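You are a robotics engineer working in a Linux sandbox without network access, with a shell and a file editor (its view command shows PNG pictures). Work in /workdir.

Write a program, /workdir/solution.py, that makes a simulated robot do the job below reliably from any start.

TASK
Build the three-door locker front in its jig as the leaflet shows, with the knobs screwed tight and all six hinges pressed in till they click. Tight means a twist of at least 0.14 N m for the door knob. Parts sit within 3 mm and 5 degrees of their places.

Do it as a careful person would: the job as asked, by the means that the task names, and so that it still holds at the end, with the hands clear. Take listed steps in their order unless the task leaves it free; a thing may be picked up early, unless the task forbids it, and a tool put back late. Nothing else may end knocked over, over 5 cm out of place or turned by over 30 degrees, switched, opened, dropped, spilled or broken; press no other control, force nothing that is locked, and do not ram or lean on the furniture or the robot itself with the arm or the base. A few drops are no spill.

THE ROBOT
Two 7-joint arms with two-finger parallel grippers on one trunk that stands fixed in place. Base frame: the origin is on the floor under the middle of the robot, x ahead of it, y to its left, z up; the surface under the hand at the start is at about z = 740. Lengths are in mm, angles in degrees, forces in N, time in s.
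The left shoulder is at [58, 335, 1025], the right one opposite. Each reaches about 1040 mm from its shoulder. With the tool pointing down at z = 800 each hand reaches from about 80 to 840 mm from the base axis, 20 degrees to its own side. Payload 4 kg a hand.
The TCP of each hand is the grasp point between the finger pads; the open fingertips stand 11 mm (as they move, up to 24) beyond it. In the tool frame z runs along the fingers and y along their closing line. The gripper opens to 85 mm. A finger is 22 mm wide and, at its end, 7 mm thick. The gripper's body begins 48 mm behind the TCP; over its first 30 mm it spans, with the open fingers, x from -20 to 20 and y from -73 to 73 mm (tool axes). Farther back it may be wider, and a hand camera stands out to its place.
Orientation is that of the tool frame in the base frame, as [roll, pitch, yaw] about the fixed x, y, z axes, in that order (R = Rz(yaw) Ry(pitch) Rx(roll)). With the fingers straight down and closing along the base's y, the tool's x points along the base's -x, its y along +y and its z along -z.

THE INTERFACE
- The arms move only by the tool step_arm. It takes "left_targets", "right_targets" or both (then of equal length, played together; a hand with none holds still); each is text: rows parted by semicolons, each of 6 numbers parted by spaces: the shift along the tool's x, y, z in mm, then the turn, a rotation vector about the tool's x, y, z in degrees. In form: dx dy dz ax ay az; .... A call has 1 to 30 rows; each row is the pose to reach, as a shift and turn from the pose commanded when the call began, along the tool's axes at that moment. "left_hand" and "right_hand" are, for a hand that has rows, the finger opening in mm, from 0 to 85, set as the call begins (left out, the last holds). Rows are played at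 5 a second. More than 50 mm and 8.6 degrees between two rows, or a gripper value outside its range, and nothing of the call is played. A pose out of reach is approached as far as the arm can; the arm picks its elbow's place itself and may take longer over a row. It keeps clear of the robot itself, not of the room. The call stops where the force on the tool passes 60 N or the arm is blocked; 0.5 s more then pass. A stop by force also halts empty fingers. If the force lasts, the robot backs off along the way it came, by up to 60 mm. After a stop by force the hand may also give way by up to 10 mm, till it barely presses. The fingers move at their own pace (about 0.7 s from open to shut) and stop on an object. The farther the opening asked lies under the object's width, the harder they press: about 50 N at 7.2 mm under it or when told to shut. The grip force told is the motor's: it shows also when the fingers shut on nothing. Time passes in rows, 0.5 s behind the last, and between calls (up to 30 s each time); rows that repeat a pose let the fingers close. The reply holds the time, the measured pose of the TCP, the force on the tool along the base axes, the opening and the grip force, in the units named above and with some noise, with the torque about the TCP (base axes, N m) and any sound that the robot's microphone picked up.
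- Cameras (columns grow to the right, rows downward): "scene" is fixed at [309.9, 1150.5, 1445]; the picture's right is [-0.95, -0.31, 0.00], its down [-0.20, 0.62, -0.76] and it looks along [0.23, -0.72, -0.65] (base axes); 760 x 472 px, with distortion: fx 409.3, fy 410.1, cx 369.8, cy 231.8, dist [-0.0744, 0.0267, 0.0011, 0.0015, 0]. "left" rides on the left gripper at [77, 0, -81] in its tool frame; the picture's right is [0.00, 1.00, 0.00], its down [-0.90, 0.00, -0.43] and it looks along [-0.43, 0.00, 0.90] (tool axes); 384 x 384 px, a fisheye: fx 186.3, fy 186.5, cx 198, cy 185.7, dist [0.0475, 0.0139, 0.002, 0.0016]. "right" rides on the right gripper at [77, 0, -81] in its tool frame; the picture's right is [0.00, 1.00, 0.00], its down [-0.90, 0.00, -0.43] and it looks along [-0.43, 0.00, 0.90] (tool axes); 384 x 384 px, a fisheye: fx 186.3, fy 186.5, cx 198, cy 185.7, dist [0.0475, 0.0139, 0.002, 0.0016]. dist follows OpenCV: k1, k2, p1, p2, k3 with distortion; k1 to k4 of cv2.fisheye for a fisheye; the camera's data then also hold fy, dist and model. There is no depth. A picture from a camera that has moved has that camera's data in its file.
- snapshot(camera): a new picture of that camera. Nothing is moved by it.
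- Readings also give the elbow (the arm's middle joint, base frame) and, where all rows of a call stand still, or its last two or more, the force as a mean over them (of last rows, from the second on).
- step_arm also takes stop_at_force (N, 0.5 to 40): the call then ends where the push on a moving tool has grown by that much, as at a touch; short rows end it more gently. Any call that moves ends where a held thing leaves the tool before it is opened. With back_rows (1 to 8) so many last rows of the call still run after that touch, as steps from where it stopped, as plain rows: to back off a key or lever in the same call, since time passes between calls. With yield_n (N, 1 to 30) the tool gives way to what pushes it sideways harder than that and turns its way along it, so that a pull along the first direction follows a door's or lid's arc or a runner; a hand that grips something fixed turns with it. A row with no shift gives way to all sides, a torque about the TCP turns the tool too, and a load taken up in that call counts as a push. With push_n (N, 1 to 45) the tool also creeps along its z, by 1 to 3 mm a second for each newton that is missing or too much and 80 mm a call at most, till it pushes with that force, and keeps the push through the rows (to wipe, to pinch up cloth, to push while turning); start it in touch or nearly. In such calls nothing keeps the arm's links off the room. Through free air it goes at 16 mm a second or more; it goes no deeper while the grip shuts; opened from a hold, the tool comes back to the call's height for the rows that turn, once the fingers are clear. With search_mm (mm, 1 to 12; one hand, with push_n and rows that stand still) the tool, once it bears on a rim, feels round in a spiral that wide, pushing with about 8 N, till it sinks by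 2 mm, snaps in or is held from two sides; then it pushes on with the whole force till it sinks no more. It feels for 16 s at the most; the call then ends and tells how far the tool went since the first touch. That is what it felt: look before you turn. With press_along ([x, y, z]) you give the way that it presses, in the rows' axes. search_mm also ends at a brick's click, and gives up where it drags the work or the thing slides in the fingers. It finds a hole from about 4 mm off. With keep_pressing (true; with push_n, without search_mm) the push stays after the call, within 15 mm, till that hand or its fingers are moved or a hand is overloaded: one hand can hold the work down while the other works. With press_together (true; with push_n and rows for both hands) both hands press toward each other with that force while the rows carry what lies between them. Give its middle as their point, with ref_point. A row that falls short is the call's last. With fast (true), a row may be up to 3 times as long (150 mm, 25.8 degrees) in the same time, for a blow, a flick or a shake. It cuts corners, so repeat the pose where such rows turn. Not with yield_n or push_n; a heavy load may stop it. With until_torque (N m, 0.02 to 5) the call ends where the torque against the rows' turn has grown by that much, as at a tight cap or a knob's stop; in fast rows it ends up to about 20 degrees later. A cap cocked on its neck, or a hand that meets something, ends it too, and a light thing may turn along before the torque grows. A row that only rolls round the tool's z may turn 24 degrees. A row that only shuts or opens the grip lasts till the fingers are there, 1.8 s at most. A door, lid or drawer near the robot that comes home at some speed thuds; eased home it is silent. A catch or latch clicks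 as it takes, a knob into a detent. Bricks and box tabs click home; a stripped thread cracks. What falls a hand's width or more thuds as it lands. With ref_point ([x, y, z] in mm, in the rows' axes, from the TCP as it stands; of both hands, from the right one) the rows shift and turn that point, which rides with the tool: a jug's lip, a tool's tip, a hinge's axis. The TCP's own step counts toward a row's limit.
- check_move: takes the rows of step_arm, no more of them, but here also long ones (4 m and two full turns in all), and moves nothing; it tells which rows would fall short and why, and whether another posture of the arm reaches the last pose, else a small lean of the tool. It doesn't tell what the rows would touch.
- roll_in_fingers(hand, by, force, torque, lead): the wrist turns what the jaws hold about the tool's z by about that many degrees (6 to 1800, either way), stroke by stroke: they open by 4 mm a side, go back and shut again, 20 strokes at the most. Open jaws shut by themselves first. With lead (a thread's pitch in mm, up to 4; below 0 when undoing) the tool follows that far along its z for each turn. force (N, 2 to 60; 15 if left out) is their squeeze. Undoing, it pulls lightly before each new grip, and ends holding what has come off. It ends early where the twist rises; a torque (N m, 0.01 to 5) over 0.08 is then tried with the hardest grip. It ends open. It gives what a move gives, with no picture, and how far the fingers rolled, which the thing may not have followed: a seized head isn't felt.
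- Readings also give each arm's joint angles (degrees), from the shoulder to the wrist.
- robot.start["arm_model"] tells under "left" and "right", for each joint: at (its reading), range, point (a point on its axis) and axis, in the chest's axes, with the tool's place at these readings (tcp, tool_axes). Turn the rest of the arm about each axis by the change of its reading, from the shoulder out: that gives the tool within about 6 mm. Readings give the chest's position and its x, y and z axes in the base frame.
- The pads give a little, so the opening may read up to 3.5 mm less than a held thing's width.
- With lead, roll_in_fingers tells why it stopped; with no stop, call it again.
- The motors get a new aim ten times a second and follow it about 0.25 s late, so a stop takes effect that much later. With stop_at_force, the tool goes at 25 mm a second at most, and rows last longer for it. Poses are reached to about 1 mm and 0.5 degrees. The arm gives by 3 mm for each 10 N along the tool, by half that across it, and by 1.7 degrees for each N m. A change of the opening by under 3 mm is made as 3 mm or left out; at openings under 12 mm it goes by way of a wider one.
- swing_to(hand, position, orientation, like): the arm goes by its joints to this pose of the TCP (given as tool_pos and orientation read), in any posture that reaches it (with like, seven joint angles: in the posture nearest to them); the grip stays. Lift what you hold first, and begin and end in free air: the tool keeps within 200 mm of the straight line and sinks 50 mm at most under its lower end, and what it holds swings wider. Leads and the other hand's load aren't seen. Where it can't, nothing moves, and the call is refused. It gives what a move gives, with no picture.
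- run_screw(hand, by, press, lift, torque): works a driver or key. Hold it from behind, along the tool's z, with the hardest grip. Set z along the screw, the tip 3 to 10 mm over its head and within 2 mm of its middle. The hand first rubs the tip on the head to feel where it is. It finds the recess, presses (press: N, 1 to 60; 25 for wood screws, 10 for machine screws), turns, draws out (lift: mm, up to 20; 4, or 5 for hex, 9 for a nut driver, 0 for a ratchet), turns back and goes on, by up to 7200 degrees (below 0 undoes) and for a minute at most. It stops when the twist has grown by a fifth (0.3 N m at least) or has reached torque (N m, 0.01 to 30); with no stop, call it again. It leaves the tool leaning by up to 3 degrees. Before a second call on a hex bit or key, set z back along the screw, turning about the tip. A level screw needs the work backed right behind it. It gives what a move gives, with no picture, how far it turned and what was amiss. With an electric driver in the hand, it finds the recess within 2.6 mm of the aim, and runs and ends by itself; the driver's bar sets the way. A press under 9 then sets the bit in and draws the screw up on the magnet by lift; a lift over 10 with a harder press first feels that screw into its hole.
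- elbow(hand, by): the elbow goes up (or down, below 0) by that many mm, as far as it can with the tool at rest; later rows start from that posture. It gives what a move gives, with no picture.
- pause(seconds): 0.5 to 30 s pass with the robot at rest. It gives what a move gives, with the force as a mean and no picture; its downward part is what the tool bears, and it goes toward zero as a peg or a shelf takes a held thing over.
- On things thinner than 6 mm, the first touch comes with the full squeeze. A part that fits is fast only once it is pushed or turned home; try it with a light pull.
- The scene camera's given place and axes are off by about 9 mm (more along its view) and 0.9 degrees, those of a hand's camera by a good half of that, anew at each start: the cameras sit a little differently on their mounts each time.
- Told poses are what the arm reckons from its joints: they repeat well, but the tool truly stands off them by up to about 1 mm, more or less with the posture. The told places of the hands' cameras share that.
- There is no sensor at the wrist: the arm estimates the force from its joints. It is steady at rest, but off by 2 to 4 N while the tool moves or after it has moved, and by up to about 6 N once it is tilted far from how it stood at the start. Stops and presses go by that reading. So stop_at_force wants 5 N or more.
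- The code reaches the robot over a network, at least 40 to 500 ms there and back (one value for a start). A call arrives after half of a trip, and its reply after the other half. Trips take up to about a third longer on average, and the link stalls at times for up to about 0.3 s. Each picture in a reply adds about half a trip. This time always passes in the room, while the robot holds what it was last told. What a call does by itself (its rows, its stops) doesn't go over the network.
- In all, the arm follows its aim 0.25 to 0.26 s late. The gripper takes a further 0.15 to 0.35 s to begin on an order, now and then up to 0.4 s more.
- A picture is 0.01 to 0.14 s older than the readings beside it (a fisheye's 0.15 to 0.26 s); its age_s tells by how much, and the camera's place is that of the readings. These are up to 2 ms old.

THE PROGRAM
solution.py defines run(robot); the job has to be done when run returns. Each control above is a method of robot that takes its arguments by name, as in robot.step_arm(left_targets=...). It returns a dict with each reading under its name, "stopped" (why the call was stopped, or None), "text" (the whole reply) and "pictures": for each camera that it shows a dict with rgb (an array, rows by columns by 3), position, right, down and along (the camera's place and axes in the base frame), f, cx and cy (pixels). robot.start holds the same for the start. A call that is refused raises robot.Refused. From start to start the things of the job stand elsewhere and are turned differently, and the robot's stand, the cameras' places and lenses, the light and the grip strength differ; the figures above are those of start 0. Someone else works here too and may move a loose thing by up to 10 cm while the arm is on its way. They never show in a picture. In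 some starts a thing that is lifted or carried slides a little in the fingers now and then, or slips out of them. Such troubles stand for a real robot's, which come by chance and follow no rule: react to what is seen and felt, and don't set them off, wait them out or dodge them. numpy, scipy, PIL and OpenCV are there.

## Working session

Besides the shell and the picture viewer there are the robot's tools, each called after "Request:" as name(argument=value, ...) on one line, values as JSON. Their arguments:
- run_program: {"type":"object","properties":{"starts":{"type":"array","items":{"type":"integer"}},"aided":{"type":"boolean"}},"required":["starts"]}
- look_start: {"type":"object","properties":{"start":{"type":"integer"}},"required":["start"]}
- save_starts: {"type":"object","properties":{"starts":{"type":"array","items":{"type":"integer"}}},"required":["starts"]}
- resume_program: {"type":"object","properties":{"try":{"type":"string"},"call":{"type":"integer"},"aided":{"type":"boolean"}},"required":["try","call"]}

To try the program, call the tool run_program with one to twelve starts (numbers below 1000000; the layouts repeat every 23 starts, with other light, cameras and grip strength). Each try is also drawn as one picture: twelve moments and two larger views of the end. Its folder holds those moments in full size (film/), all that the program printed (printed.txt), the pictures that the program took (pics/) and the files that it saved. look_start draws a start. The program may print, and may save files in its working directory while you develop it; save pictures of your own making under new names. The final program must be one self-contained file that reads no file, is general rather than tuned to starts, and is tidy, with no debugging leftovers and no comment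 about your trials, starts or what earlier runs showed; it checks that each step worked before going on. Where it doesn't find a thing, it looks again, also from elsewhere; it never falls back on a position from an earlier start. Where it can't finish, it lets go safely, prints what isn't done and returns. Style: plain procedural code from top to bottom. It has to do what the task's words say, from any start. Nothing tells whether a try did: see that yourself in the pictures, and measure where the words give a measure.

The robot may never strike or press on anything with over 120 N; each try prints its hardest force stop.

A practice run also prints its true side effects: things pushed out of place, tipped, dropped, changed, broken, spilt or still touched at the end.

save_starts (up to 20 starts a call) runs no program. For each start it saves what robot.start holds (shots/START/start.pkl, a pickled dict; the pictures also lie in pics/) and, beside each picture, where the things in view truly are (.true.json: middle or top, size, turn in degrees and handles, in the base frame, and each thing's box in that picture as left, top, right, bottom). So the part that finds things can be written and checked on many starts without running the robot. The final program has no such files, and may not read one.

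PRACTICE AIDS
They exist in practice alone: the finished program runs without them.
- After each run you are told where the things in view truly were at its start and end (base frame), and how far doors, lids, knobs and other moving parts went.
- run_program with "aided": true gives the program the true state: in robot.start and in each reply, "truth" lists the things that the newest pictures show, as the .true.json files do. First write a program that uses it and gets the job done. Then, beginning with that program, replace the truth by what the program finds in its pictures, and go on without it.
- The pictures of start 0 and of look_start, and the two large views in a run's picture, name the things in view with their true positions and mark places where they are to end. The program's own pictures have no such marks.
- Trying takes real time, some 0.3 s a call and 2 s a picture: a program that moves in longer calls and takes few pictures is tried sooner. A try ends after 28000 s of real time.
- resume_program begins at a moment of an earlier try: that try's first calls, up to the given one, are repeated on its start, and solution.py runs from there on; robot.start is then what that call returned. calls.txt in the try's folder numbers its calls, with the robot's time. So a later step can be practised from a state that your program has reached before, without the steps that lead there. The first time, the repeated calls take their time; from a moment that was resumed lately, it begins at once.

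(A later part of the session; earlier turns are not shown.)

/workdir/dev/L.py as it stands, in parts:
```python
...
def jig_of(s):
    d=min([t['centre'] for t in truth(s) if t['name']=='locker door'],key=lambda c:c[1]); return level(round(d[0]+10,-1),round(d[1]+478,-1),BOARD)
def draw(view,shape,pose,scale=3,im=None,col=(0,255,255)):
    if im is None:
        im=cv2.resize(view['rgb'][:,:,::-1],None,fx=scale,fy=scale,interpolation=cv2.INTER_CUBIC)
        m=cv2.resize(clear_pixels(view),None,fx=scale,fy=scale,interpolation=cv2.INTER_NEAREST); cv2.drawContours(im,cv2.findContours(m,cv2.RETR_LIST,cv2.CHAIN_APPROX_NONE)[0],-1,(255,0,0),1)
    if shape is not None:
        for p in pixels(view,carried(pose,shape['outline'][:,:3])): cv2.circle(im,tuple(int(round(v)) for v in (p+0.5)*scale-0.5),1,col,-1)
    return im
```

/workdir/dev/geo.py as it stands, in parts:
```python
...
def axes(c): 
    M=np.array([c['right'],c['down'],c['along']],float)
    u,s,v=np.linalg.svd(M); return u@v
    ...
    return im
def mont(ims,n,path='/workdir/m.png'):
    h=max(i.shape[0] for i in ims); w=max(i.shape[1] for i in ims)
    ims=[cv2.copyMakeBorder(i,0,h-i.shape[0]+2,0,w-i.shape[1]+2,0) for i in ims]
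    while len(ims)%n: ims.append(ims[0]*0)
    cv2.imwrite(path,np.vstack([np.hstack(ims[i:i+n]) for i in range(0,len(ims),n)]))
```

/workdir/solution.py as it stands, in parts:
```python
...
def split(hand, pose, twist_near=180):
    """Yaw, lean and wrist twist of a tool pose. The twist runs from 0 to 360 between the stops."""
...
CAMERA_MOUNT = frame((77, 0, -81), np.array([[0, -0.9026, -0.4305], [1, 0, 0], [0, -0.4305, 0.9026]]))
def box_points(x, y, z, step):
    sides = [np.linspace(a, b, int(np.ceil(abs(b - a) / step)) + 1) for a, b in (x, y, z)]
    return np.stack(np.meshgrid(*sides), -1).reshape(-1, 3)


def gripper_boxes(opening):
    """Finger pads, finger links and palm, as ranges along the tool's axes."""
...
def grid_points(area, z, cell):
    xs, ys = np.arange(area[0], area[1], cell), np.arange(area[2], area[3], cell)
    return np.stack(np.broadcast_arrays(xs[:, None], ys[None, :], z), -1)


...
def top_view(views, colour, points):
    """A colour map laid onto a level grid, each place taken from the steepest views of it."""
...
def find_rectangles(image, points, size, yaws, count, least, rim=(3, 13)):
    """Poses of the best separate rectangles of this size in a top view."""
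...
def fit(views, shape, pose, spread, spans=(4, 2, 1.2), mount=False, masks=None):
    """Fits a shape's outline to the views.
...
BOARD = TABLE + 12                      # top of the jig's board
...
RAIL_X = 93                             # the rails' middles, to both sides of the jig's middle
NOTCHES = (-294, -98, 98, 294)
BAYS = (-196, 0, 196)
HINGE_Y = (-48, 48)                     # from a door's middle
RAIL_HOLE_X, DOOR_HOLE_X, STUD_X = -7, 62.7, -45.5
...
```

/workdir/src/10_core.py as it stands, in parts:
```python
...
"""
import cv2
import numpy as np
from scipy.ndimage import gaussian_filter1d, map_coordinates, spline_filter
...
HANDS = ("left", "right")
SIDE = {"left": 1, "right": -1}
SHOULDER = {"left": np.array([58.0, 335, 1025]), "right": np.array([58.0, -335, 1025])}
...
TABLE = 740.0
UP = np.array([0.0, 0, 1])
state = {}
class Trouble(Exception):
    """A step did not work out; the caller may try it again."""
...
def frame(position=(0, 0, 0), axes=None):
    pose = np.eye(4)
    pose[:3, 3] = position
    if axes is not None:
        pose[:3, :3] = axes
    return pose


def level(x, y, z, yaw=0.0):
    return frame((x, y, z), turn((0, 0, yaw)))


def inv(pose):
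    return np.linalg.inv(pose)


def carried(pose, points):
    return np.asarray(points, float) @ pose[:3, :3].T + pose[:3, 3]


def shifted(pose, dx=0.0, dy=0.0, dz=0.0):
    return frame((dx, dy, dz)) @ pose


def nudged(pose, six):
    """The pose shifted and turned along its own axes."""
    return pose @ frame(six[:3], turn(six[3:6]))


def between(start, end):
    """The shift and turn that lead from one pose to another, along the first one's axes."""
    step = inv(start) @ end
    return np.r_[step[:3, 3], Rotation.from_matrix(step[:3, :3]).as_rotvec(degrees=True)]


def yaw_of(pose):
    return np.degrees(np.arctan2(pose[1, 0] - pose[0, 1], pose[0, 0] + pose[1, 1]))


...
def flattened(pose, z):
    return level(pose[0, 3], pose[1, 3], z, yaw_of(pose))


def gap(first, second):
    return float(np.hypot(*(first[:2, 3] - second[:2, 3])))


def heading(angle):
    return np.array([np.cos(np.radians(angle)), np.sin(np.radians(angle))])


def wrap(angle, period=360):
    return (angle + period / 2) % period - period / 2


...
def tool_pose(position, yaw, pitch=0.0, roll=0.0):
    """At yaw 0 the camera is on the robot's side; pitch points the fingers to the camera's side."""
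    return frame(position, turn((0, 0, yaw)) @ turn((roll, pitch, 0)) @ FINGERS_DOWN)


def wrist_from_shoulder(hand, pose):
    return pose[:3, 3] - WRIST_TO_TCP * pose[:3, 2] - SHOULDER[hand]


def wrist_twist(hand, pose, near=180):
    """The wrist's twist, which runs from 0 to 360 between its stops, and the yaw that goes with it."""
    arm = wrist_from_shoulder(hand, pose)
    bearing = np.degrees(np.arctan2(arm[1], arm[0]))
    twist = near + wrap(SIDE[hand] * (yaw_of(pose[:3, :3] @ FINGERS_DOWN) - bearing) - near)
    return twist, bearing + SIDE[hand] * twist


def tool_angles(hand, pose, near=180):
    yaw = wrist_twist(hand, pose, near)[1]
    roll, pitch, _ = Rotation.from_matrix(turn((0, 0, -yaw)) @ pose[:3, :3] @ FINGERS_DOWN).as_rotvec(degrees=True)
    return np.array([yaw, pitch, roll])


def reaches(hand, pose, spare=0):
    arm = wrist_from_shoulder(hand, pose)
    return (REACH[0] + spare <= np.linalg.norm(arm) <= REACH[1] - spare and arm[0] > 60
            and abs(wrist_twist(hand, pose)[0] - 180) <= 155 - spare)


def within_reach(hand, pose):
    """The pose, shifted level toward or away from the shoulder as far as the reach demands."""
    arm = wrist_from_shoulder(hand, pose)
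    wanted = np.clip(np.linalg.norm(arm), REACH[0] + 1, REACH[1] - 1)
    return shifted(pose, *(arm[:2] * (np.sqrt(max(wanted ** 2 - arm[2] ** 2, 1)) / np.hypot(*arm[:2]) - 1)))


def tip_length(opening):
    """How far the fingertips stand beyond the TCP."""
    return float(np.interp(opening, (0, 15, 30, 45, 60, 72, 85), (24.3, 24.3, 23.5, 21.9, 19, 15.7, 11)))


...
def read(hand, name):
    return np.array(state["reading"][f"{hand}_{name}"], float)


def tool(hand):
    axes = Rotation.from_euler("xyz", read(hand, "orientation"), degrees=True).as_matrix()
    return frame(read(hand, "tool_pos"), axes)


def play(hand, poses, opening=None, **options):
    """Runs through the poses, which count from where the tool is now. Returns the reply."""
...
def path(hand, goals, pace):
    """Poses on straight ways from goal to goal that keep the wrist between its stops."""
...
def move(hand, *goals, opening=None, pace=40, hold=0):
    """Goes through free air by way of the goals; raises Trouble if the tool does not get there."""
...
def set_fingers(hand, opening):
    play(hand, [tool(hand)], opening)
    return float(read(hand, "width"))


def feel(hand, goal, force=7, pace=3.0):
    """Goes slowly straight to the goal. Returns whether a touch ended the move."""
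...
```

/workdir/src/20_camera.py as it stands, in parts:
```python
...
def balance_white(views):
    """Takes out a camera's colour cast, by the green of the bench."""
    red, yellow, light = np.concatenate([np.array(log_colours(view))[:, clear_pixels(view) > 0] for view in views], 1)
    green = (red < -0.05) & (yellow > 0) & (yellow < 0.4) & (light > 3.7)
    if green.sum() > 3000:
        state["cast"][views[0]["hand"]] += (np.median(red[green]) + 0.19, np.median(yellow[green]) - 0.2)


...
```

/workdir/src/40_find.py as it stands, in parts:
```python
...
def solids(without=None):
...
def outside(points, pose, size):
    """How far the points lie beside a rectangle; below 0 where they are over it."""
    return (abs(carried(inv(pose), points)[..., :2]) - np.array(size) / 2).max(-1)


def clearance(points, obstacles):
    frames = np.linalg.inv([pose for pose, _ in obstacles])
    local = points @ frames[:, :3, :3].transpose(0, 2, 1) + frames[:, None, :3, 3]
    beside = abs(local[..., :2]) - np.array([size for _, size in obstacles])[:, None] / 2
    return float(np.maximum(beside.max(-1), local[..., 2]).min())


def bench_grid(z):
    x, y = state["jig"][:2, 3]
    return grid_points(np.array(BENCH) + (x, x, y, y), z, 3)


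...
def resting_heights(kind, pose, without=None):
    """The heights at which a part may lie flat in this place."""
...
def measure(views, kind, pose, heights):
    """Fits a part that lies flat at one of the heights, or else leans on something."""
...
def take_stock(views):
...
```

```bash
cd /workdir; cat > src/50_plan.py <<'EOF'


# ------------------------------------------------------------------------------------ planning

def hand_points(opening):
    """Points all over the gripper, its camera and the wrist, in the tool frame."""
    boxes = gripper_boxes(opening) + [((38, 98), (-24, 24), (-125, -66)), ((-45, 45), (-45, 45), (-300, -140))]
    return np.vstack([box_points(*box, 12 if box[2][1] > 0 else 40) for box in boxes])


def part_points(kind, margin=0):
    """Points on the part's foot, in its own frame."""
    x, y = np.array(SHAPES[kind]["size"]) / 2 + margin
    return box_points((-x, x), (-y, y), [-SHAPES[kind]["depth"]] * 2, 20)


def make_grip(at, lowest, angles, fingers, cost, firm=True):
    """The fingertips straddle the place at and go down to lowest, both in the part's frame.

    fingers holds the opening on the way in, the width that is held and the opening that squeezes.
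    Only a firm grip will do for fitting the part.
    """
    opening, width, squeeze = fingers
    pose = tool_pose((0, 0, 0), *angles)
    tips = carried(pose, [(x, side * (opening / 2 + 7), tip_length(width)) for x in (-11, 11) for side in (-1, 1)])
    pose[:3, 3] = np.r_[at - tips[:, :2].mean(0), lowest - tips[:, 2].min()]
    return dict(pose=pose, opening=opening, width=width, squeeze=squeeze, cost=cost, firm=firm)


def all_grips(kind):
    if kind == "door":
        return [make_grip((STUD_X, 0), 1, (yaw, pitch), (24, 4.5, 0), abs(pitch))
                for yaw in (90, 270) for pitch in (0, 8, -8, 16, 24)]
    if kind == "hinge":
        return [make_grip((0, 0), -0.7, (yaw, pitch), (46, 32, 24), abs(pitch), pitch < 20)
                for yaw in (0, 180) for pitch in (0, 6, -8, 12, 18, 30)]
    if kind == "knob":
        return [make_grip((0, 0), -10.5 - pitch / 7, (yaw, pitch), (46, 29.5, 23), pitch, pitch == 0)
                for yaw in range(0, 360, 30) for pitch in (0, 15, 30, 42)]
    grips = []
    for yaw, pitch in product((90, 270), (0, 8, -10, 16, 24, 32, 40)):
        for y in (0, -30, 30, -60, 60) if kind == "stile" else (0, -25, 25):
            cost = abs(pitch) / 2 + abs(y) / 4
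            grips.append(make_grip((0, y), -14, (yaw, pitch), (47, 36, 0), cost))
            grips.append(make_grip((0, y), -4.8, (yaw, pitch), (47, 36, 0), cost + 30, abs(pitch) < 12 and kind != "stile"))
            grips += [make_grip((0, y), -16.5, (yaw, pitch, roll), (44, 36, 0), cost + 4 * abs(roll), False)
                      for roll in (-12, -8, -4, 4, 8, 12) if kind == "stile"]
    return grips


CHOICES = {kind: [(hand, grip) for grip in sorted(all_grips(kind), key=lambda grip: grip["cost"]) for hand in HANDS]
           for kind in SHAPES}
BODY = {opening: hand_points(opening) for opening in range(86)}


def workable(part, pose, choices, spare=0):
    """Yields those choices of hand and grip that reach the part at this pose and have room there."""
    obstacles = solids(without=part)
    for hand, grip in choices:
        at = pose @ grip["pose"]
        if (reaches(hand, at, spare) and reaches(hand, shifted(at, dz=35), spare)
                and clearance(carried(at, BODY[grip["opening"]]), obstacles) > 0.5):
            yield hand, grip


def alike(kind, pose):
    return [pose @ level(0, 0, 0, yaw) for yaw in SHAPES[kind]["turns"]]


def cheapest_move(part, choices, targets, spare=0):
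    """Of choices that work where the part lies, the best for one of the targets; None if none works."""
    moves = []
    for target in targets:
        for hand, grip in islice(workable(part, target, choices, spare), 6):
            ends = [pose @ grip["pose"] for pose in (part["pose"], target)]
            twists, yaws = zip(*(wrist_twist(hand, end) for end in ends))
            stretch = max(np.linalg.norm(wrist_from_shoulder(hand, end)) for end in ends)
            cost = grip["cost"] + abs(yaws[1] - yaws[0]) / 25 + stretch / 100 + max(abs(t - 180) for t in twists) / 60
            moves.append(dict(part=part, hand=hand, grip=grip, target=target, cost=cost + gap(*ends) / 100))
    return min(moves, key=lambda found: found["cost"], default=None)


def free_spots(part):
    """Yields poses in which the part would lie flat and free on the bench or the board, nearest first."""
    kind, obstacles = part["kind"], solids(without=part)
    places = bench_grid(TABLE)[::13, ::13].reshape(-1, 3)
    yaws = (0,) if kind == "knob" else range(0, 360, 90 if kind == "hinge" else 30)
    area = part_points(kind, 28) * (1, 1, 0)
    for place in sorted(places, key=lambda place: np.linalg.norm(place - part["pose"][:3, 3])):
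        for yaw in sorted(yaws, key=lambda yaw: abs(wrap(yaw - yaw_of(part["pose"])))):
            points = carried(level(*place, yaw), area)
            x, y = (points - state["jig"][:3, 3]).T[:2]
            floor = BOARD if outside(points, state["jig"], JIG["size"]).max() < 0 else TABLE
            on_bench = BENCH[0] < x.min() and x.max() < BENCH[1] and BENCH[2] < y.min() and y.max() < BENCH[3]
            if on_bench and clearance(points + (floor - TABLE + 4) * UP, obstacles) > 0:
                yield level(*place[:2], floor + SHAPES[kind]["depth"], yaw)


def relay_move(part, choices, home=None):
    """A move to a free spot from which a firm grip takes the part home; None if there is none."""
    firm = [choice for choice in CHOICES[part["kind"]] if choice[1]["firm"] and choice[1]["cost"] < 20]
    if home is not None:
        firm = [choice for pose in alike(part["kind"], home) for choice in islice(workable(part, pose, firm), 8)]
    for spot in free_spots(part) if choices and firm else ():
        if next(workable(part, spot, firm, 20), None):
            found = cheapest_move(part, choices[:40], alike(part["kind"], spot)[::1 if part["kind"] == "knob" else 9], 5)
            if found:
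                return dict(found, relay=True)
    return None


def lying_on(part):
    """A loose part that lies over this one, or None."""
    foot = carried(part["pose"], part_points(part["kind"]))
    for other in state["parts"]:
        higher = other["pose"][2, 3] > part["pose"][2, 3] + 5
        if higher and not other["placed"] and outside(foot, other["pose"], SHAPES[other["kind"]]["size"]).min() < 2:
            return other
    return None


def next_move(kind, homes):
    """The next move toward filling the homes with the loose parts of this kind."""
    parts = [part for part in state["parts"] if part["kind"] == kind and not part["placed"]]
    choices = [list(workable(part, part["pose"], CHOICES[kind])) for part in parts]
    moves = [[cheapest_move(part, [choice for choice in own if choice[1]["firm"]], alike(kind, home)) for home in homes]
             for part, own in zip(parts, choices)]
    costs = np.array([[(found["cost"] if found else 60 + gap(part["pose"], home) / 100) + 100 * bool(lying_on(part))
                       for found, home in zip(row, homes)] for row, part in zip(moves, parts)]).reshape(-1, len(homes))
    for p, h in sorted(zip(*linear_sum_assignment(costs)), key=lambda pair: costs[pair]):
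        cover = lying_on(parts[p])
        if cover:
            found = relay_move(cover, list(workable(cover, cover["pose"], CHOICES[cover["kind"]])))
        else:
            found = moves[p][h] or relay_move(parts[p], choices[p], homes[h])
        if found:
            return dict(found, home=homes[h])
    return None


def route(hand, goal, points, obstacles):
    """Goals for a way to the goal that keeps the points, which ride on the tool, clear of things."""
    start = tool(hand)
    first, last = tool_angles(hand, start), tool_angles(hand, goal)
    hub = (490, np.clip((start[1, 3] + goal[1, 3]) / 2, *sorted(SIDE[hand] * np.array((-50, 600)))))
    best, best_room = None, -np.inf
    wanted = min(16, *(clearance(carried(end, points), obstacles) - 2 for end in (start, goal)))
    for rise, by_hub in sorted(product((0, 15, 30, 50, 80, 120, 170, 230), (0, 1)), key=lambda way: way[0] + 60 * way[1]):
        z = max(start[2, 3], goal[2, 3]) + rise
        goals = [frame((*start[:2, 3], z), start[:3, :3])]
        goals += [tool_pose((*hub, z), *angles) for angles in (first, last)] * by_hub
        goals = [within_reach(hand, pose) for pose in goals + [frame((*goal[:2, 3], z), goal[:3, :3])]] + [goal]
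        goals = [pose for pose, before in zip(goals, [start] + goals) if abs(between(before, pose)).max() > 0.5] or [goal]
        room = min(clearance(carried(pose, points), obstacles) for pose in path(hand, goals, 25))
        if room > best_room:
            best, best_room = goals, room
        if room >= wanted:
            break
    if best_room < min(wanted, 3) - 3:
        raise Trouble(f"the {hand} hand has no clear way")
    return best
EOF
cat > src/60_handle.py <<'EOF'


# ------------------------------------------------------------------------------------ handling

PARKING = {"left": tool_pose((380, 730, 1020), 180), "right": tool_pose((350, -540, 1020), 180)}

# How far a held part may be off along and about the tool's axes.
SLACK = {"door": (4, 0.5, 2, 3, 3, 6), "hinge": (4, 0.5, 1.5, 1, 6, 1), "knob": (4, 0.5, 1, 0, 0, 0)}
BAR_SLACK = (6, 0.5, 2, 1.5, 3, 0.5)


def travel(hand, goal, opening=None, hold=0):
    """Brings the hand and its load to the goal, after the other hand has made room."""
    other = HANDS[hand == "left"]
    if goal is not PARKING[hand] and gap(tool(other), PARKING[other]) > 10:
        travel(other, PARKING[other])
    load = state["load"] if state["load"] and state["load"]["hand"] == hand else None
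    points = BODY[int(np.clip(max(read(hand, "width"), opening or 0), 0, 85))]
    if load:
        points = np.vstack([points, carried(load["in_hand"], part_points(load["part"]["kind"]))])
    goals = route(hand, goal, points, solids(without=load and load["part"]))
    move(hand, *goals, opening=opening, pace=25 if load else 40, hold=hold)


def look(hand, point, height, yaw, opening=70):
    """A picture from this height over the point, or from as near to there as the hand gets."""
    for pitch in (0, 8, 16, 24):
        pose = tool_pose((0, 0, 0), yaw, pitch)
        pose[:3, 3] = point + height * UP - carried(pose, CAMERA_MOUNT[:3, 3]) - np.r_[heading(yaw) * height / 8, 0]
        if reaches(hand, pose):
            break
    travel(hand, within_reach(hand, pose), opening, hold=2)
    return picture(hand)


def inspect(hand, part, grip):
    """Measures the part from above its grip. Returns whether it was close to where it was thought."""
    at = part["pose"] @ grip["pose"]
    travel(hand, within_reach(hand, nudged(at, (0, 0, -70, 0, 0, 0))), max(grip["opening"], 60), hold=2)
    kind, before = part["kind"], part["pose"]
    pose, share = measure([picture(hand)], kind, before, resting_heights(kind, before, part))
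    note("inspect", kind, between(before, pose), share)
    if share < 0.55:
        raise Trouble(f"a {kind} is not where it was")
    part["pose"] = pose
    return gap(before, pose) < 7


def take(hand, part, grip):
    """Grips the part and lifts it a little."""
    kind, at = part["kind"], part["pose"] @ grip["pose"]
    over = at @ level(0, 0, -1.0 * (max(SHAPES[kind]["rise"], 11 * (kind == "door")) + 32 - grip["pose"][2, 3]))
    move(hand, within_reach(hand, over), opening=grip["opening"], pace=15, hold=1)
    if feel(hand, at) and np.linalg.norm(between(tool(hand), at)[:3]) > 1.5:
        raise Trouble(f"the fingers met something at a {kind}")
    width = set_fingers(hand, grip["squeeze"])
    note("take", kind, between(at, tool(hand)), width)
    if abs(width - grip["width"]) > 3:
        raise Trouble(f"the fingers missed a {kind}")
    in_hand = inv(tool(hand)) @ part["pose"]
    state["load"] = dict(hand=hand, part=part, grip=grip, in_hand=aligned(kind, in_hand, grip))
    if kind == "door" and part["pose"][2, 3] > BLOCK_TOP + 14:
        state["fixtures"].append((part["pose"] @ level(0, 0, -18), (100, 100)))
    move(hand, shifted(tool(hand), dz=35), pace=9)


def aligned(kind, in_hand, grip):
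    """The part's pose in the tool frame once the pads have centred it and turned it square to them."""
    centre = carried(in_hand, (STUD_X * (kind == "door"), 0, 0))
    if kind in ("door", "knob"):
        return shifted(in_hand, dy=-centre[1])
    across = in_hand[:3, int(kind == "hinge")]
    square = Rotation.align_vectors([(0, np.sign(across[1]), 0)], [across])[0].as_matrix()
    pivot = frame((0, 0, tip_length(grip["width"]) - 6))
    in_hand = pivot @ frame(axes=square) @ inv(pivot) @ in_hand
    return shifted(in_hand, dy=-in_hand[1, 3])


def held_pose():
    return tool(state["load"]["hand"]) @ state["load"]["in_hand"]


def tool_for(pose):
    """Where the tool must be for its load to be at this pose."""
    return pose @ inv(state["load"]["in_hand"])


def check_load():
    """Measures anew how the load sits in the fingers."""
    load = state["load"]
    hand, kind = load["hand"], load["part"]["kind"]
    if abs(read(hand, "width") - load["grip"]["width"]) > 3:
        raise Trouble(f"a {kind} slipped out of the fingers")
    view, pivot = picture(hand), inv(load["in_hand"]) @ level(0, 0, 18)
    slack = np.array(SLACK.get(kind, BAR_SLACK))
    pose, share = fit([view], SHAPES[kind], held_pose(), slack, (4, 2, 1.5), pivot)
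    if share < 0.7:
        pose, share = max((pose, share), fit([view], SHAPES[kind], held_pose(), 2 * slack, (14, 8, 4, 2, 1.5), pivot),
                          key=lambda result: result[1])
    note("load", kind, between(held_pose(), pose), share)
    view["dbg"] = (kind, pose)
    if share > 0.45:
        load["in_hand"] = inv(tool(hand)) @ pose
    return share


def bring(target, height):
    """Carries the load to this height over the target, and lines it up there."""
    hand = state["load"]["hand"]
    travel(hand, within_reach(hand, tool_for(shifted(target, dz=height))), hold=2)
    check_load()


def release():
    """Opens the fingers and draws the hand back."""
    load = state["load"]
    hand = load["hand"]
    load["part"]["pose"] = held_pose()
    set_fingers(hand, load["grip"]["opening"])
    state["load"] = None
    move(hand, within_reach(hand, shifted(tool(hand), dz=35)), pace=15)


def lay_down(target):
    hand, part = state["load"]["hand"], state["load"]["part"]
    bring(target, 35)
    move(hand, tool_for(shifted(target, dz=10)), pace=15)
    feel(hand, tool_for(shifted(target, dz=-3)), 5, 2)
    note("laid", between(target, held_pose()))
    release()
    part["pose"] = flattened(part["pose"], target[2, 3])
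EOF
python3 - <<'EOF'
import re
p='/workdir/src/10_core.py'; s=open(p).read()
s=s.replace('"""\nimport cv2','"""\nfrom itertools import islice, product\n\nimport cv2')
open(p,'w').write(s)
EOF
cat > src/70_build.py <<'EOF'


# ------------------------------------------------------------------------------------- the job

SURVEY = {"right": ((445, -230, 0), (700, -200, 15)),
          "left": ((445, 230, 0), (700, 250, 15), (640, 640, 15), (445, 680, 0))}

# The camera's place over a door, and the tool's yaw, pitch and roll.
CALIBRATION = (((-35, 35, 125), (90, 0, 0)), ((35, -35, 200), (90, 12, 0)), ((0, 0, 110), (135, -22, 0)),
               ((30, -40, 115), (180, 0, 0)), ((-30, 0, 150), (180, -12, 20)), ((-35, -30, 120), (270, 0, 0)),
               ((20, 35, 170), (270, -15, -12)))


def survey(hand):
    views = []
    for x, y, pitch in SURVEY[hand]:
        move(hand, tool_pose((x, y, 1040), 180, pitch), opening=85, hold=2)
        views.append(picture(hand))
    return views


def calibrate(hand, overview):
    """Finds how the camera sits on the hand, from pictures of a door. Returns those pictures."""
    points = grid_points((200, 900, -600, 1000), BLOCK_TOP + 18, 3)
    doors = find_rectangles(top_view(overview, ["orange"], points), points, (147, 157), range(-45, 45, 3), 3, 0.6)
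    for door, _ in sorted(doors, key=lambda found: np.linalg.norm(found[0][:3, 3] - SHOULDER[hand]))[:2]:
        views = []
        for (x, y, z), (yaw, pitch, roll) in CALIBRATION:
            pose = tool_pose((0, 0, 0), SIDE[hand] * yaw, pitch, roll)
            pose[:3, 3] = door[:3, 3] + (x, SIDE[hand] * y, z) - carried(pose, CAMERA_MOUNT[:3, 3])
            if reaches(hand, pose):
                move(hand, pose, hold=2)
                views.append(picture(hand))
        move(hand, within_reach(hand, shifted(tool(hand), dz=1040 - tool(hand)[2, 3])))
        share = 0
        for yaw in (0, 90) if len(views) > 3 else ():
            state["mount"][hand] = np.zeros(6)
            share = fit(views, BARE_DOOR, door @ level(0, 0, 0, yaw), (20, 20, 6, 3, 3, 5), (16, 8, 3, 1.5), mount=True)[1]
            note("calibrate", hand, share, state["mount"][hand])
            if share > 0.75:
                return views
    state["mount"][hand] = np.zeros(6)
    raise Trouble(f"the {hand} camera could not be calibrated")


def find_jig(views):
    points = grid_points((250, 950, -350, 870), BOARD, 3)
    found = find_rectangles(top_view(views, ["brown"], points), points, JIG["size"], np.arange(-6, 6.1, 0.5), 1, 0.3)
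    if not found:
        raise Trouble("the jig is not to be seen")
    state["jig"] = found[0][0]


def measure_jig():
    views = [look("left", carried(state["jig"], (0, y, 0)), 175, yaw) for y, yaw in ((290, 270), (-270, 90))]
    before = state["jig"]
    state["jig"], share = fit(views, JIG, state["jig"], (4, 4, 0, 0, 0, 1), (8, 4, 2, 1.5))
    note("jig", state["jig"][:3, 3], yaw_of(state["jig"]), between(before, state["jig"]), share)


def get_to_know_the_bench():
    views = []
    for hand in ("right", "left"):
        overview = survey(hand)
        balance_white(overview[:2])
        views += overview + calibrate(hand, overview)
        move(hand, PARKING[hand])
    find_jig(views)
    take_stock(views)
    measure_jig()


def homes_of(kind):
    places = {"plain rail": [(-RAIL_X, 0, 18)], "drilled rail": [(RAIL_X, 0, 18)],
              "stile": [(0, y, 18, 90) for y in NOTCHES], "door": [(0, y, 18) for y in BAYS],
              "knob": [(STUD_X, y, 38) for y in BAYS],
              "hinge": [(74.5, bay + y, 20) for bay in BAYS for y in HINGE_Y]}[kind]
    return [state["jig"] @ level(*place) for place in places]


def start_up(robot):
    state.update(robot=robot, reading=robot.start, load=None, parts=[],
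                 mount={hand: np.zeros(6) for hand in HANDS}, cast={hand: np.zeros(2) for hand in HANDS})
EOF
cat > dev/devtail.py <<'EOF'


import pickle, time, traceback, base64, zlib
np.set_printoptions(suppress=True, precision=2, linewidth=200)
LOG = {'views': [], 'marks': {}, 'notes': []}
_picture = picture
def picture(hand):
    view = _picture(hand); LOG['views'].append(view); view['n'] = len(LOG['views']) - 1
    view['stack'] = [f.name for f in traceback.extract_stack()[-4:-1]]; view['t'] = state['reading']['t']
    return view
_order = order
def order(control, **arguments):
    if control != 'check_move': state['calls'] = state.get('calls', 0) + 1
    return _order(control, **arguments)
def plain_state():
    return {k: ({a: b for a, b in v.items() if a not in ('pictures', 'truth')} if k == 'reading' else v) for k, v in state.items() if k != 'robot'}
def mark(name):
    LOG['marks'][name] = pickle.dumps(plain_state())
QUIET = False
def note(*items):
    line = f"[{state.get('calls',0)} t{state['reading']['t']:.0f} v{len(LOG['views'])-1}] " + ' '.join(f'{v:.2f}' if isinstance(v, float) else str(v) for v in items)
    LOG['notes'].append(line)
    if not QUIET: print(line)
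def dump():
    keep = lambda w: {k: v for k, v in w.items() if isinstance(k, str) and k not in ('maps', 'mask', 'masked')}
    pickle.dump({'views': [keep(w) for w in LOG['views']], 'marks': LOG['marks'], 'state': plain_state()}, open('log.pkl', 'wb'))
    open('notes.txt', 'w').write('\n'.join(LOG['notes']) + '\n')
def rep(h, tag=''):
    r = state['reading']; note(tag, r[h+'_tool_pos'], r[h+'_orientation'], 'F', r[h+'_wrist_force'], 'M', r[h+'_moment'], 'w', r[h+'_width'], [l[:170] for l in r['text'].split('\n') if not l.startswith(('left', 'right', 'chest', 't:'))])
def restore(robot):
    state.update(pickle.loads(zlib.decompress(base64.b64decode(SAVED)))); state.update(robot=robot)
    if 'left_tool_pos' in robot.start: state['reading'] = robot.start
EOF
cat > dev/mk.py <<'EOF'
"mk.py experiment [run mark] -> solution.py"
import sys,glob,pickle,zlib,base64
s=''.join(open(f).read() for f in sorted(glob.glob('/workdir/src/[0-9]*.py')))+open('/workdir/dev/devtail.py').read()
if len(sys.argv)>2:
    b=pickle.load(open(f'/workdir/runs/{sys.argv[2]}/log.pkl','rb'))['marks'][sys.argv[3]]
    s+=f'SAVED="{base64.b64encode(zlib.compress(b)).decode()}"\n'; print('resume at call',pickle.loads(b)['calls'])
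s+=open(sys.argv[1]).read()
compile(s,'s','exec'); open('/workdir/solution.py','w').write(s)
EOF
cat > dev/e4.py <<'EOF'
def simple_fit(target):
    hand, part = state["load"]["hand"], state["load"]["part"]
    bring(target, 40)
    move(hand, tool_for(shifted(target, dz=22)), pace=15, hold=1)
    note('over', between(target, held_pose()))
    feel(hand, tool_for(shifted(target, dz=-2)), 7, 2); rep(hand)
    note('down', between(target, held_pose()))
    if held_pose()[2,3] > target[2,3] + 2.5:
        play(hand, [tool(hand)] * 3, push_n=12, search_mm=4, press_along=list(-tool(hand)[2, :3])); rep(hand)
        note('search', between(target, held_pose()))
    release(); part["placed"] = True; part["pose"] = target
def run(robot):
    start_up(robot)
    try:
        get_to_know_the_bench(); mark('known')
        for x in (760, 775, 790, 805):
            r = robot.check_move(left_targets=" ".join(f"{v:.2f}" for v in between(tool('left'), tool_pose((x, 335, 800), 180))))
            note(x, np.linalg.norm(wrist_from_shoulder('left', tool_pose((x, 335, 800), 180))), r['text'][:150])
        for kind in ("plain rail", "drilled rail"):
            m = next_move(kind, homes_of(kind)); note(kind, m['hand'], m['cost'], m['grip']['cost'], m.get('relay'))
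            inspect(m['hand'], m['part'], m['grip'])
            m = next_move(kind, homes_of(kind)); note(kind, m['hand'], m['cost'], m['grip']['cost'], m.get('relay'))
            take(m['hand'], m['part'], m['grip']); mark(kind + ' held')
            simple_fit(m['target']); mark(kind)
        for h in homes_of("stile")[1:3]:
            look('left', h[:3, 3], 170, 180)
            look('left', h[:3, 3] + (0, 50, 0), 130, 180)
    finally: dump()
EOF
cat >> dev/L.py <<'EOF'
def note(*a): print(*a)
EOF
cat > dev/chkplan.py <<'EOF'
exec(open('/workdir/dev/L.py').read())
import time,os
for run in sys.argv[1:]:
    s=int(run.split('start')[1]); f=f'/workdir/dev/stock{s}.pkl'
    if not os.path.exists(f):
        V=load(run); sv=V[:20]; state.update(jig=jig_of(s),parts=[]); state['cast']={h:np.zeros(2) for h in HANDS}
        for h in HANDS: balance_white([v for v in sv if v['hand']==h][:2])
        take_stock(sv); pickle.dump({k:state[k] for k in ('jig','parts','fixtures','leaflet')},open(f,'wb'))
    state.clear(); state.update(pickle.load(open(f,'rb'))); t0=time.time(); out=[]
    for kind in ("plain rail","drilled rail","stile","door","knob","hinge"):
        homes=homes_of(kind); o=kind[:5]+':'
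        while homes:
            m=next_move(kind,homes)
            if not m: o+=f' FAIL{len(homes)}'; break
            o+=f" {m['hand'][0].upper()}{m['grip']['cost']:.0f}"+('>'+m['part']['kind'][0] if m.get('relay') else '')
            m['part']['pose']=m['target']
            if not m.get('relay'): m['part']['placed']=True; homes=[h for h in homes if h is not m['home']]
        out.append(o)
    print(s,' | '.join(out),round(time.time()-t0))
EOF
python3 dev/chkplan.py 010_start{0,1,2,3,4,5} & python3 dev/chkplan.py 010_start{6,7,8,9,10,11}; wait
```

```text
0 plain: L0 | drill: L30 | stile: L0 L8 R20 L20 | door: R0 L0 L0 | knob: R0 R15>k L0 R15>k L0 | hinge: R0 L0 L0 L0 L0 L0 3
1 plain: R4 | drill: L0 | stile: L0 R8 L12 L30>s L0 | door: R0 L0 L0 | knob: R0 R0>k L0 R0>k L0 | hinge: L0 L0 R0 L0 L0 L0 4
2 plain: L0 | drill: L0 | stile: L30>s L0 L16>s L0 R60>s R0 FAIL1 | door: R0 L0 L0 | knob: R0 R0>k L0 R15>k L0 | hinge: L0 L0 L0 L0 L0 L0 4
3 plain: L5 | drill: L0 | stile: L0 L12 L15 R28>s R4 | door: R0 L0 L0 | knob: R0 R0>k L0 R0>k L0 | hinge: R0 L0 L0 L0 L0 L0 3
4 plain: L0 | drill: L0 | stile: L0 L16 R20 R24 | door: L0 R0 L0 | knob: R0 R15>k R0 R15>k L0 | hinge: R0 L0 L0 R6 R12 L12 2
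5 plain: R0 | drill: L0 | stile: R0 L0 L0 L8 | door: R0 L0 L0 | knob: R0 R0 R0>k L0 | hinge: R0 R0 L0 L0 L0 L0 4
6 plain: L0 | drill: L0 | stile: L4 L5 R20 FAIL1 | door: L0 L0 L8 | knob: R0 L15>k L0 R15>k L0 | hinge: L0 L0 L0 L0 L0 L0 4
7 plain: L0 | drill: L0 | stile: L30>s L0 L42>s L0 R36>s R0 FAIL1 | door: R0 L0 L0 | knob: R0 R0>k L0 R0>k L0 | hinge: L0 L0 L0 L0 L0 R6 5
8 plain: L8 | drill: L30 | stile: L0 L8 L16 FAIL1 | door: R0 L0 L0 | knob: R0 R0>k L0 R0>k L0 | hinge: L0 L0 R0 L0 L0 L0 3
9 plain: R0 | drill: L0 | stile: L0 L0 L4 R8 | door: R0 L0 L0 | knob: R0 R0>k L0 R0>k L0 | hinge: R0 L0 L0 L0 L0 L0 3
10 plain: L0 | drill: L30 | stile: L20 L30>s L0 L28>s L0 FAIL1 | door: R0 L0 L0 | knob: R0 R15>k L0 L15>k L0 | hinge: L0 L0 L0 L0 L0 L6 3
11 plain: L0 | drill: L0 | stile: L0 R20 L24>s L0 FAIL1 | door: R0 L0 L8 | knob: R0 R0>k L0 R15>k L0 | hinge: L0 L0 L0 L0 L0 R6 5
```

```bash
cd /workdir; python3 dev/mk.py dev/e4.py
```

```text
(no output)
```

Request:
run_program(starts=[0])

```text
start 0: the program ran to its end; ended at 142 s after 87 calls; force stops 0; side effects: none; picture: runs/011_start0/film.png
truly, at the start (base frame, mm): plain rail middle [321.0, 298.0, 749.0], turned -90.0 degrees; drilled rail middle [397.0, 233.0, 749.0], turned -90.0 degrees; stile middle [732.0, 708.0, 749.0], turned -174.0 degrees; stile middle [711.0, 468.0, 749.0], turned 10.0 degrees; stile middle [720.0, 168.0, 749.0], turned -18.0 degrees; stile middle [886.0, -20.0, 749.0], turned 89.0 degrees; locker door middle [380.0, 738.0, 777.0], turned -88.0 degrees; locker door middle [570.0, 738.0, 777.0], turned -93.0 degrees; locker door middle [540.0, -218.0, 777.0], turned -88.0 degrees; door knob middle [766.0, -160.0, 753.0], turned -52.0 degrees;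 door knob middle [762.0, -97.0, 753.0], turned -121.0 degrees; door knob middle [662.0, -323.0, 753.0], turned -86.0 degrees; knock-in hinge middle [325.0, -156.0, 755.0], turned -90.0 degrees; knock-in hinge middle [325.0, -218.0, 755.0], turned -90.0 degrees; knock-in hinge middle [325.0, -280.0, 755.0], turned -90.0 degrees; knock-in hinge middle [399.0, -156.0, 755.0], turned -90.0 degrees
truly, at the end (base frame, mm): plain rail middle [457.0, 261.0, 758.0], turned -90.0 degrees; drilled rail middle [643.0, 261.0, 758.0], turned -90.0 degrees; stile middle [732.0, 708.0, 749.0], turned -174.0 degrees; stile middle [711.0, 468.0, 749.0], turned 10.0 degrees; stile middle [720.0, 168.0, 749.0], turned -18.0 degrees; stile middle [886.0, -20.0, 749.0], turned 89.0 degrees; locker door middle [380.0, 738.0, 777.0], turned -88.0 degrees; locker door middle [570.0, 738.0, 777.0], turned -93.0 degrees; locker door middle [540.0, -218.0, 777.0], turned -88.0 degrees; door knob middle [766.0, -160.0, 753.0], turned -52.0 degrees; door knob middle [762.0, -97.0, 753.0], turned -121.0 degrees; door knob middle [662.0, -323.0, 753.0], turned -86.0 degrees; knock-in hinge middle [325.0, -156.0, 755.0], turned -90.0 degrees; knock-in hinge middle [325.0, -218.0, 755.0], turned -90.0 degrees; knock-in hinge middle [325.0, -280.0, 755.0], turned -90.0 degrees; knock-in hinge middle [399.0, -156.0, 755.0], turned -90.0 degrees
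[20 t29 v8] calibrate right 1.00 [ 6.79 -4.5   8.11 -0.19  0.23 -0.1 ]
[45 t66 v19] calibrate left 1.00 [-3.36  1.54 -7.   -0.63  0.03  0.22]
[51 t93 v21] jig [549.13 262.31 752.  ] 0.17 [-3.86  0.35  0.    0.    0.   -0.33] 0.57
[51 t93 v21] 760 707.13 every row is in reach
[51 t93 v21] 775 722.02 every row is in reach
[51 t93 v21] 790 736.92 every row is in reach
[51 t93 v21] 805 751.82 left hand would fall short: row 1 (row 1: joint 4 at its end (1 is at the shoulder); short by 21.0 mm and 5.0 degrees; no clear posture reaches the la
[51 t93 v21] plain rail left 6.87 0.00 None
[53 t97 v22] inspect plain rail [0.74 1.29 0.   0.   0.   0.02] 0.98
[53 t97 v22] plain rail left 6.87 0.00 None
[56 t103 v22] take plain rail [-0.46  0.45  0.36  0.2  -0.2  -0.15] 35.80
[59 t106 v23] load plain rail [-0.28  0.32  0.03  0.22 -0.23 -0.19] 0.97
[60 t108 v23] over [ 0.22 -0.31 21.83  0.02  0.27 -0.06]
[61 t111 v23]  [456.6, 262.3, 776.0] [179.8, -0.1, -89.8] F [1.0, -2.5, -0.5] M [0.23, 0.19, 0.1] w 35.80 []
[61 t111 v23] down [ 0.16  0.08 -2.47 -0.08 -0.03 -0.16]
[63 t113 v23] drilled rail left 39.80 30.00 None
[65 t115 v24] inspect drilled rail [ 0.47 -0.08  0.    0.    0.   -0.01] 0.98
[65 t115 v24] drilled rail left 39.79 30.00 None
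[68 t120 v24] take drilled rail [ 0.1   0.1   0.56 -0.   -0.    0.11] 35.80
[71 t125 v25] load drilled rail [-0.36  0.17 -0.18  0.06 -0.58  0.09] 0.97
[72 t126 v25] over [ 0.48 -1.02 22.12  0.06 -0.18 -0.18]
[73 t129 v25]  [642.8, 261.6, 788.7] [179.4, 0.2, -90.0] F [-0.3, -1.8, 2.4] M [0.29, -0.04, 0.1] w 35.80 []
[73 t129 v25] down [ 0.12 -0.66  1.03  0.26  0.02 -0.08]
```

View /workdir/runs/011_start0/film.png

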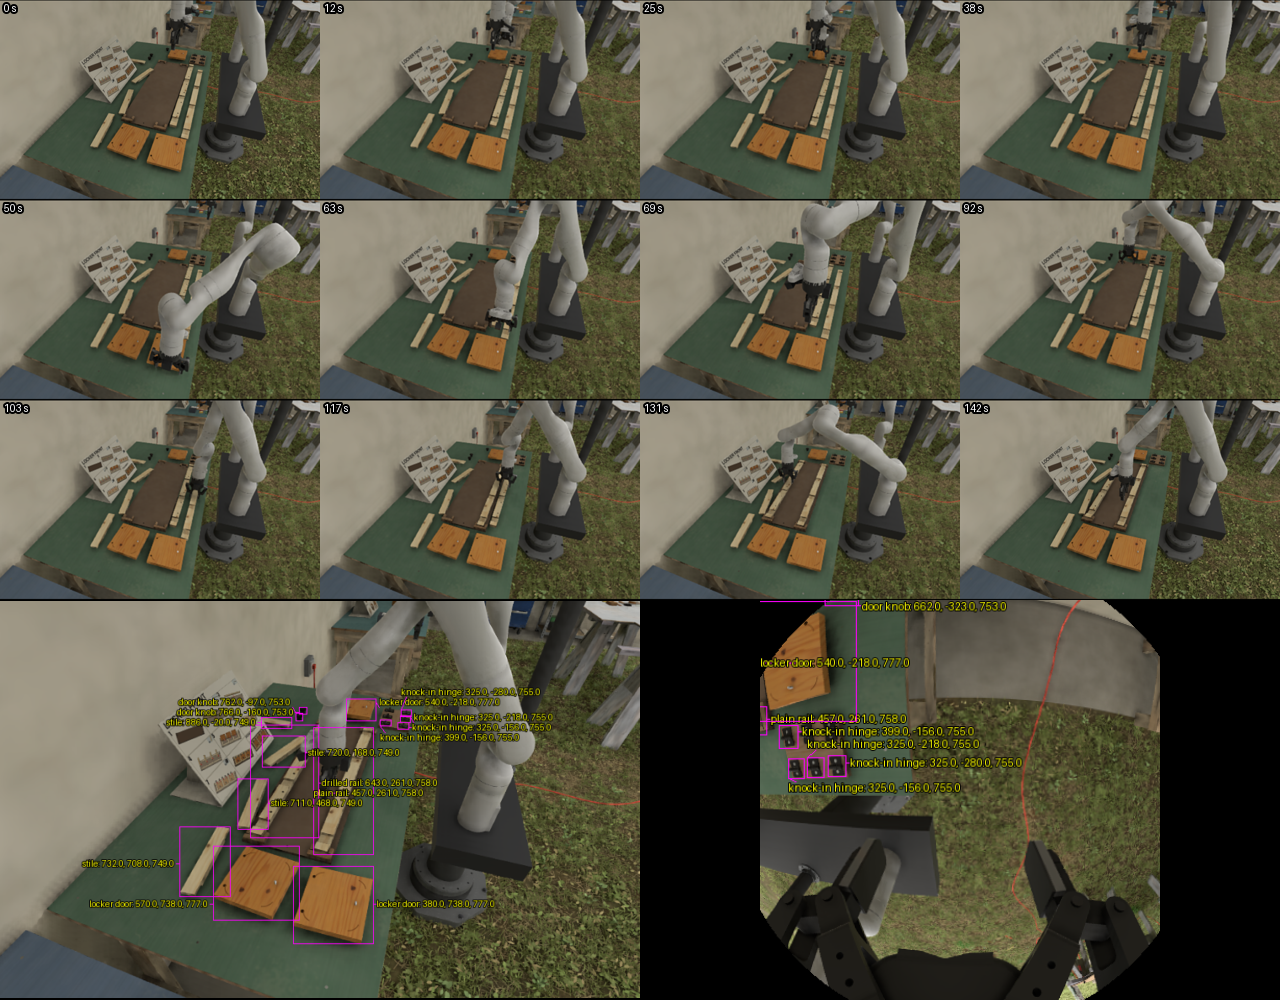

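```bash
cd /workdir; cat dev/geo.py | head -40; cat > dev/show.py <<'EOF'
exec(open('/workdir/dev/L.py').read())
d=pickle.load(open(f'/workdir/runs/{sys.argv[1]}/log.pkl','rb')); state.update(d['state']); V=d['views']; ims=[]
sc=2 if len(sys.argv)<7 else 1.3
for n in sys.argv[2:]:
    v=V[int(n)]; im=cv2.resize(v['rgb'][:,:,::-1],None,fx=sc,fy=sc,interpolation=cv2.INTER_CUBIC)
    if 'dbg' in v and not n.startswith('0'): draw(v,SHAPES[v['dbg'][0]] if isinstance(v['dbg'][0],str) else v['dbg'][0],v['dbg'][1],sc,im)
    cv2.putText(im,f"{n} {v['stack'][-2:]}",(5,20),0,0.5,(255,255,255),1); ims.append(im)
c=2 if len(ims)<5 else 3
while len(ims)%c and len(ims)>1: ims.append(ims[0]*0)
cv2.imwrite('/workdir/m.png',np.vstack([np.hstack(ims[i:i+c]) for i in range(0,len(ims),c)]))
EOF
python3 dev/show.py 011_start0 20 21 26 27
```

```text
import numpy as np, cv2, json
def load(path):
    c=json.load(open(path.replace('.png','.json')))
    c={k:(np.array(v,float) if isinstance(v,list) else v) for k,v in c.items()}
    c['rgb']=cv2.imread(path)[:,:,::-1].copy()
    return c
def axes(c): 
    M=np.array([c['right'],c['down'],c['along']],float)
    u,s,v=np.linalg.svd(M); return u@v
def project(c,P):
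    q=(np.asarray(P,float)-c['position'])@axes(c).T
    d=c['dist']
    if c['model']=='fisheye':
        r=np.hypot(q[...,0],q[...,1]); th=np.arctan2(r,q[...,2]); t2=th*th
        s=th*(1+t2*(d[0]+t2*(d[1]+t2*(d[2]+t2*d[3]))))/np.maximum(r,1e-9)
        x,y=q[...,0]*s,q[...,1]*s
    else:
        a,b=q[...,0]/q[...,2],q[...,1]/q[...,2]; r2=a*a+b*b
        k=1+r2*(d[0]+r2*(d[1]+r2*d[4]))
        x=a*k+2*d[2]*a*b+d[3]*(r2+2*a*a); y=b*k+d[2]*(r2+2*b*b)+2*d[3]*a*b
    return np.stack([c['cx']+c['f']*x,c['cy']+c['fy']*y],-1)
def ray(c,uv):
    uv=np.asarray(uv,float); d=c['dist']
    x=(uv[...,0]-c['cx'])/c['f']; y=(uv[...,1]-c['cy'])/c['fy']
    if c['model']=='fisheye':
        rd=np.hypot(x,y); th=rd.copy()
        for _ in range(20):
            t2=th*th; th=rd/(1+t2*(d[0]+t2*(d[1]+t2*(d[2]+t2*d[3]))))
        s=np.sin(th)/np.maximum(rd,1e-9); q=np.stack([x*s,y*s,np.cos(th)],-1)
    else:
        a,b=x.copy(),y.copy()
        for _ in range(20):
            r2=a*a+b*b; k=1+r2*(d[0]+r2*(d[1]+r2*d[4]))
            a,b=(x-2*d[2]*a*b-d[3]*(r2+2*a*a))/k,(y-d[2]*(r2+2*b*b)-2*d[3]*a*b)/k
        q=np.stack([a,b,np.ones_like(a)],-1); q/=np.linalg.norm(q,axis=-1,keepdims=True)
    return q@axes(c)
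def hit(c,uv,z):
    d=ray(c,uv); return c['position']+d*((z-c['position'][2])/d[...,2])[...,None]
def tri(obs):
    A=np.zeros((3,3)); b=np.zeros(3)
```

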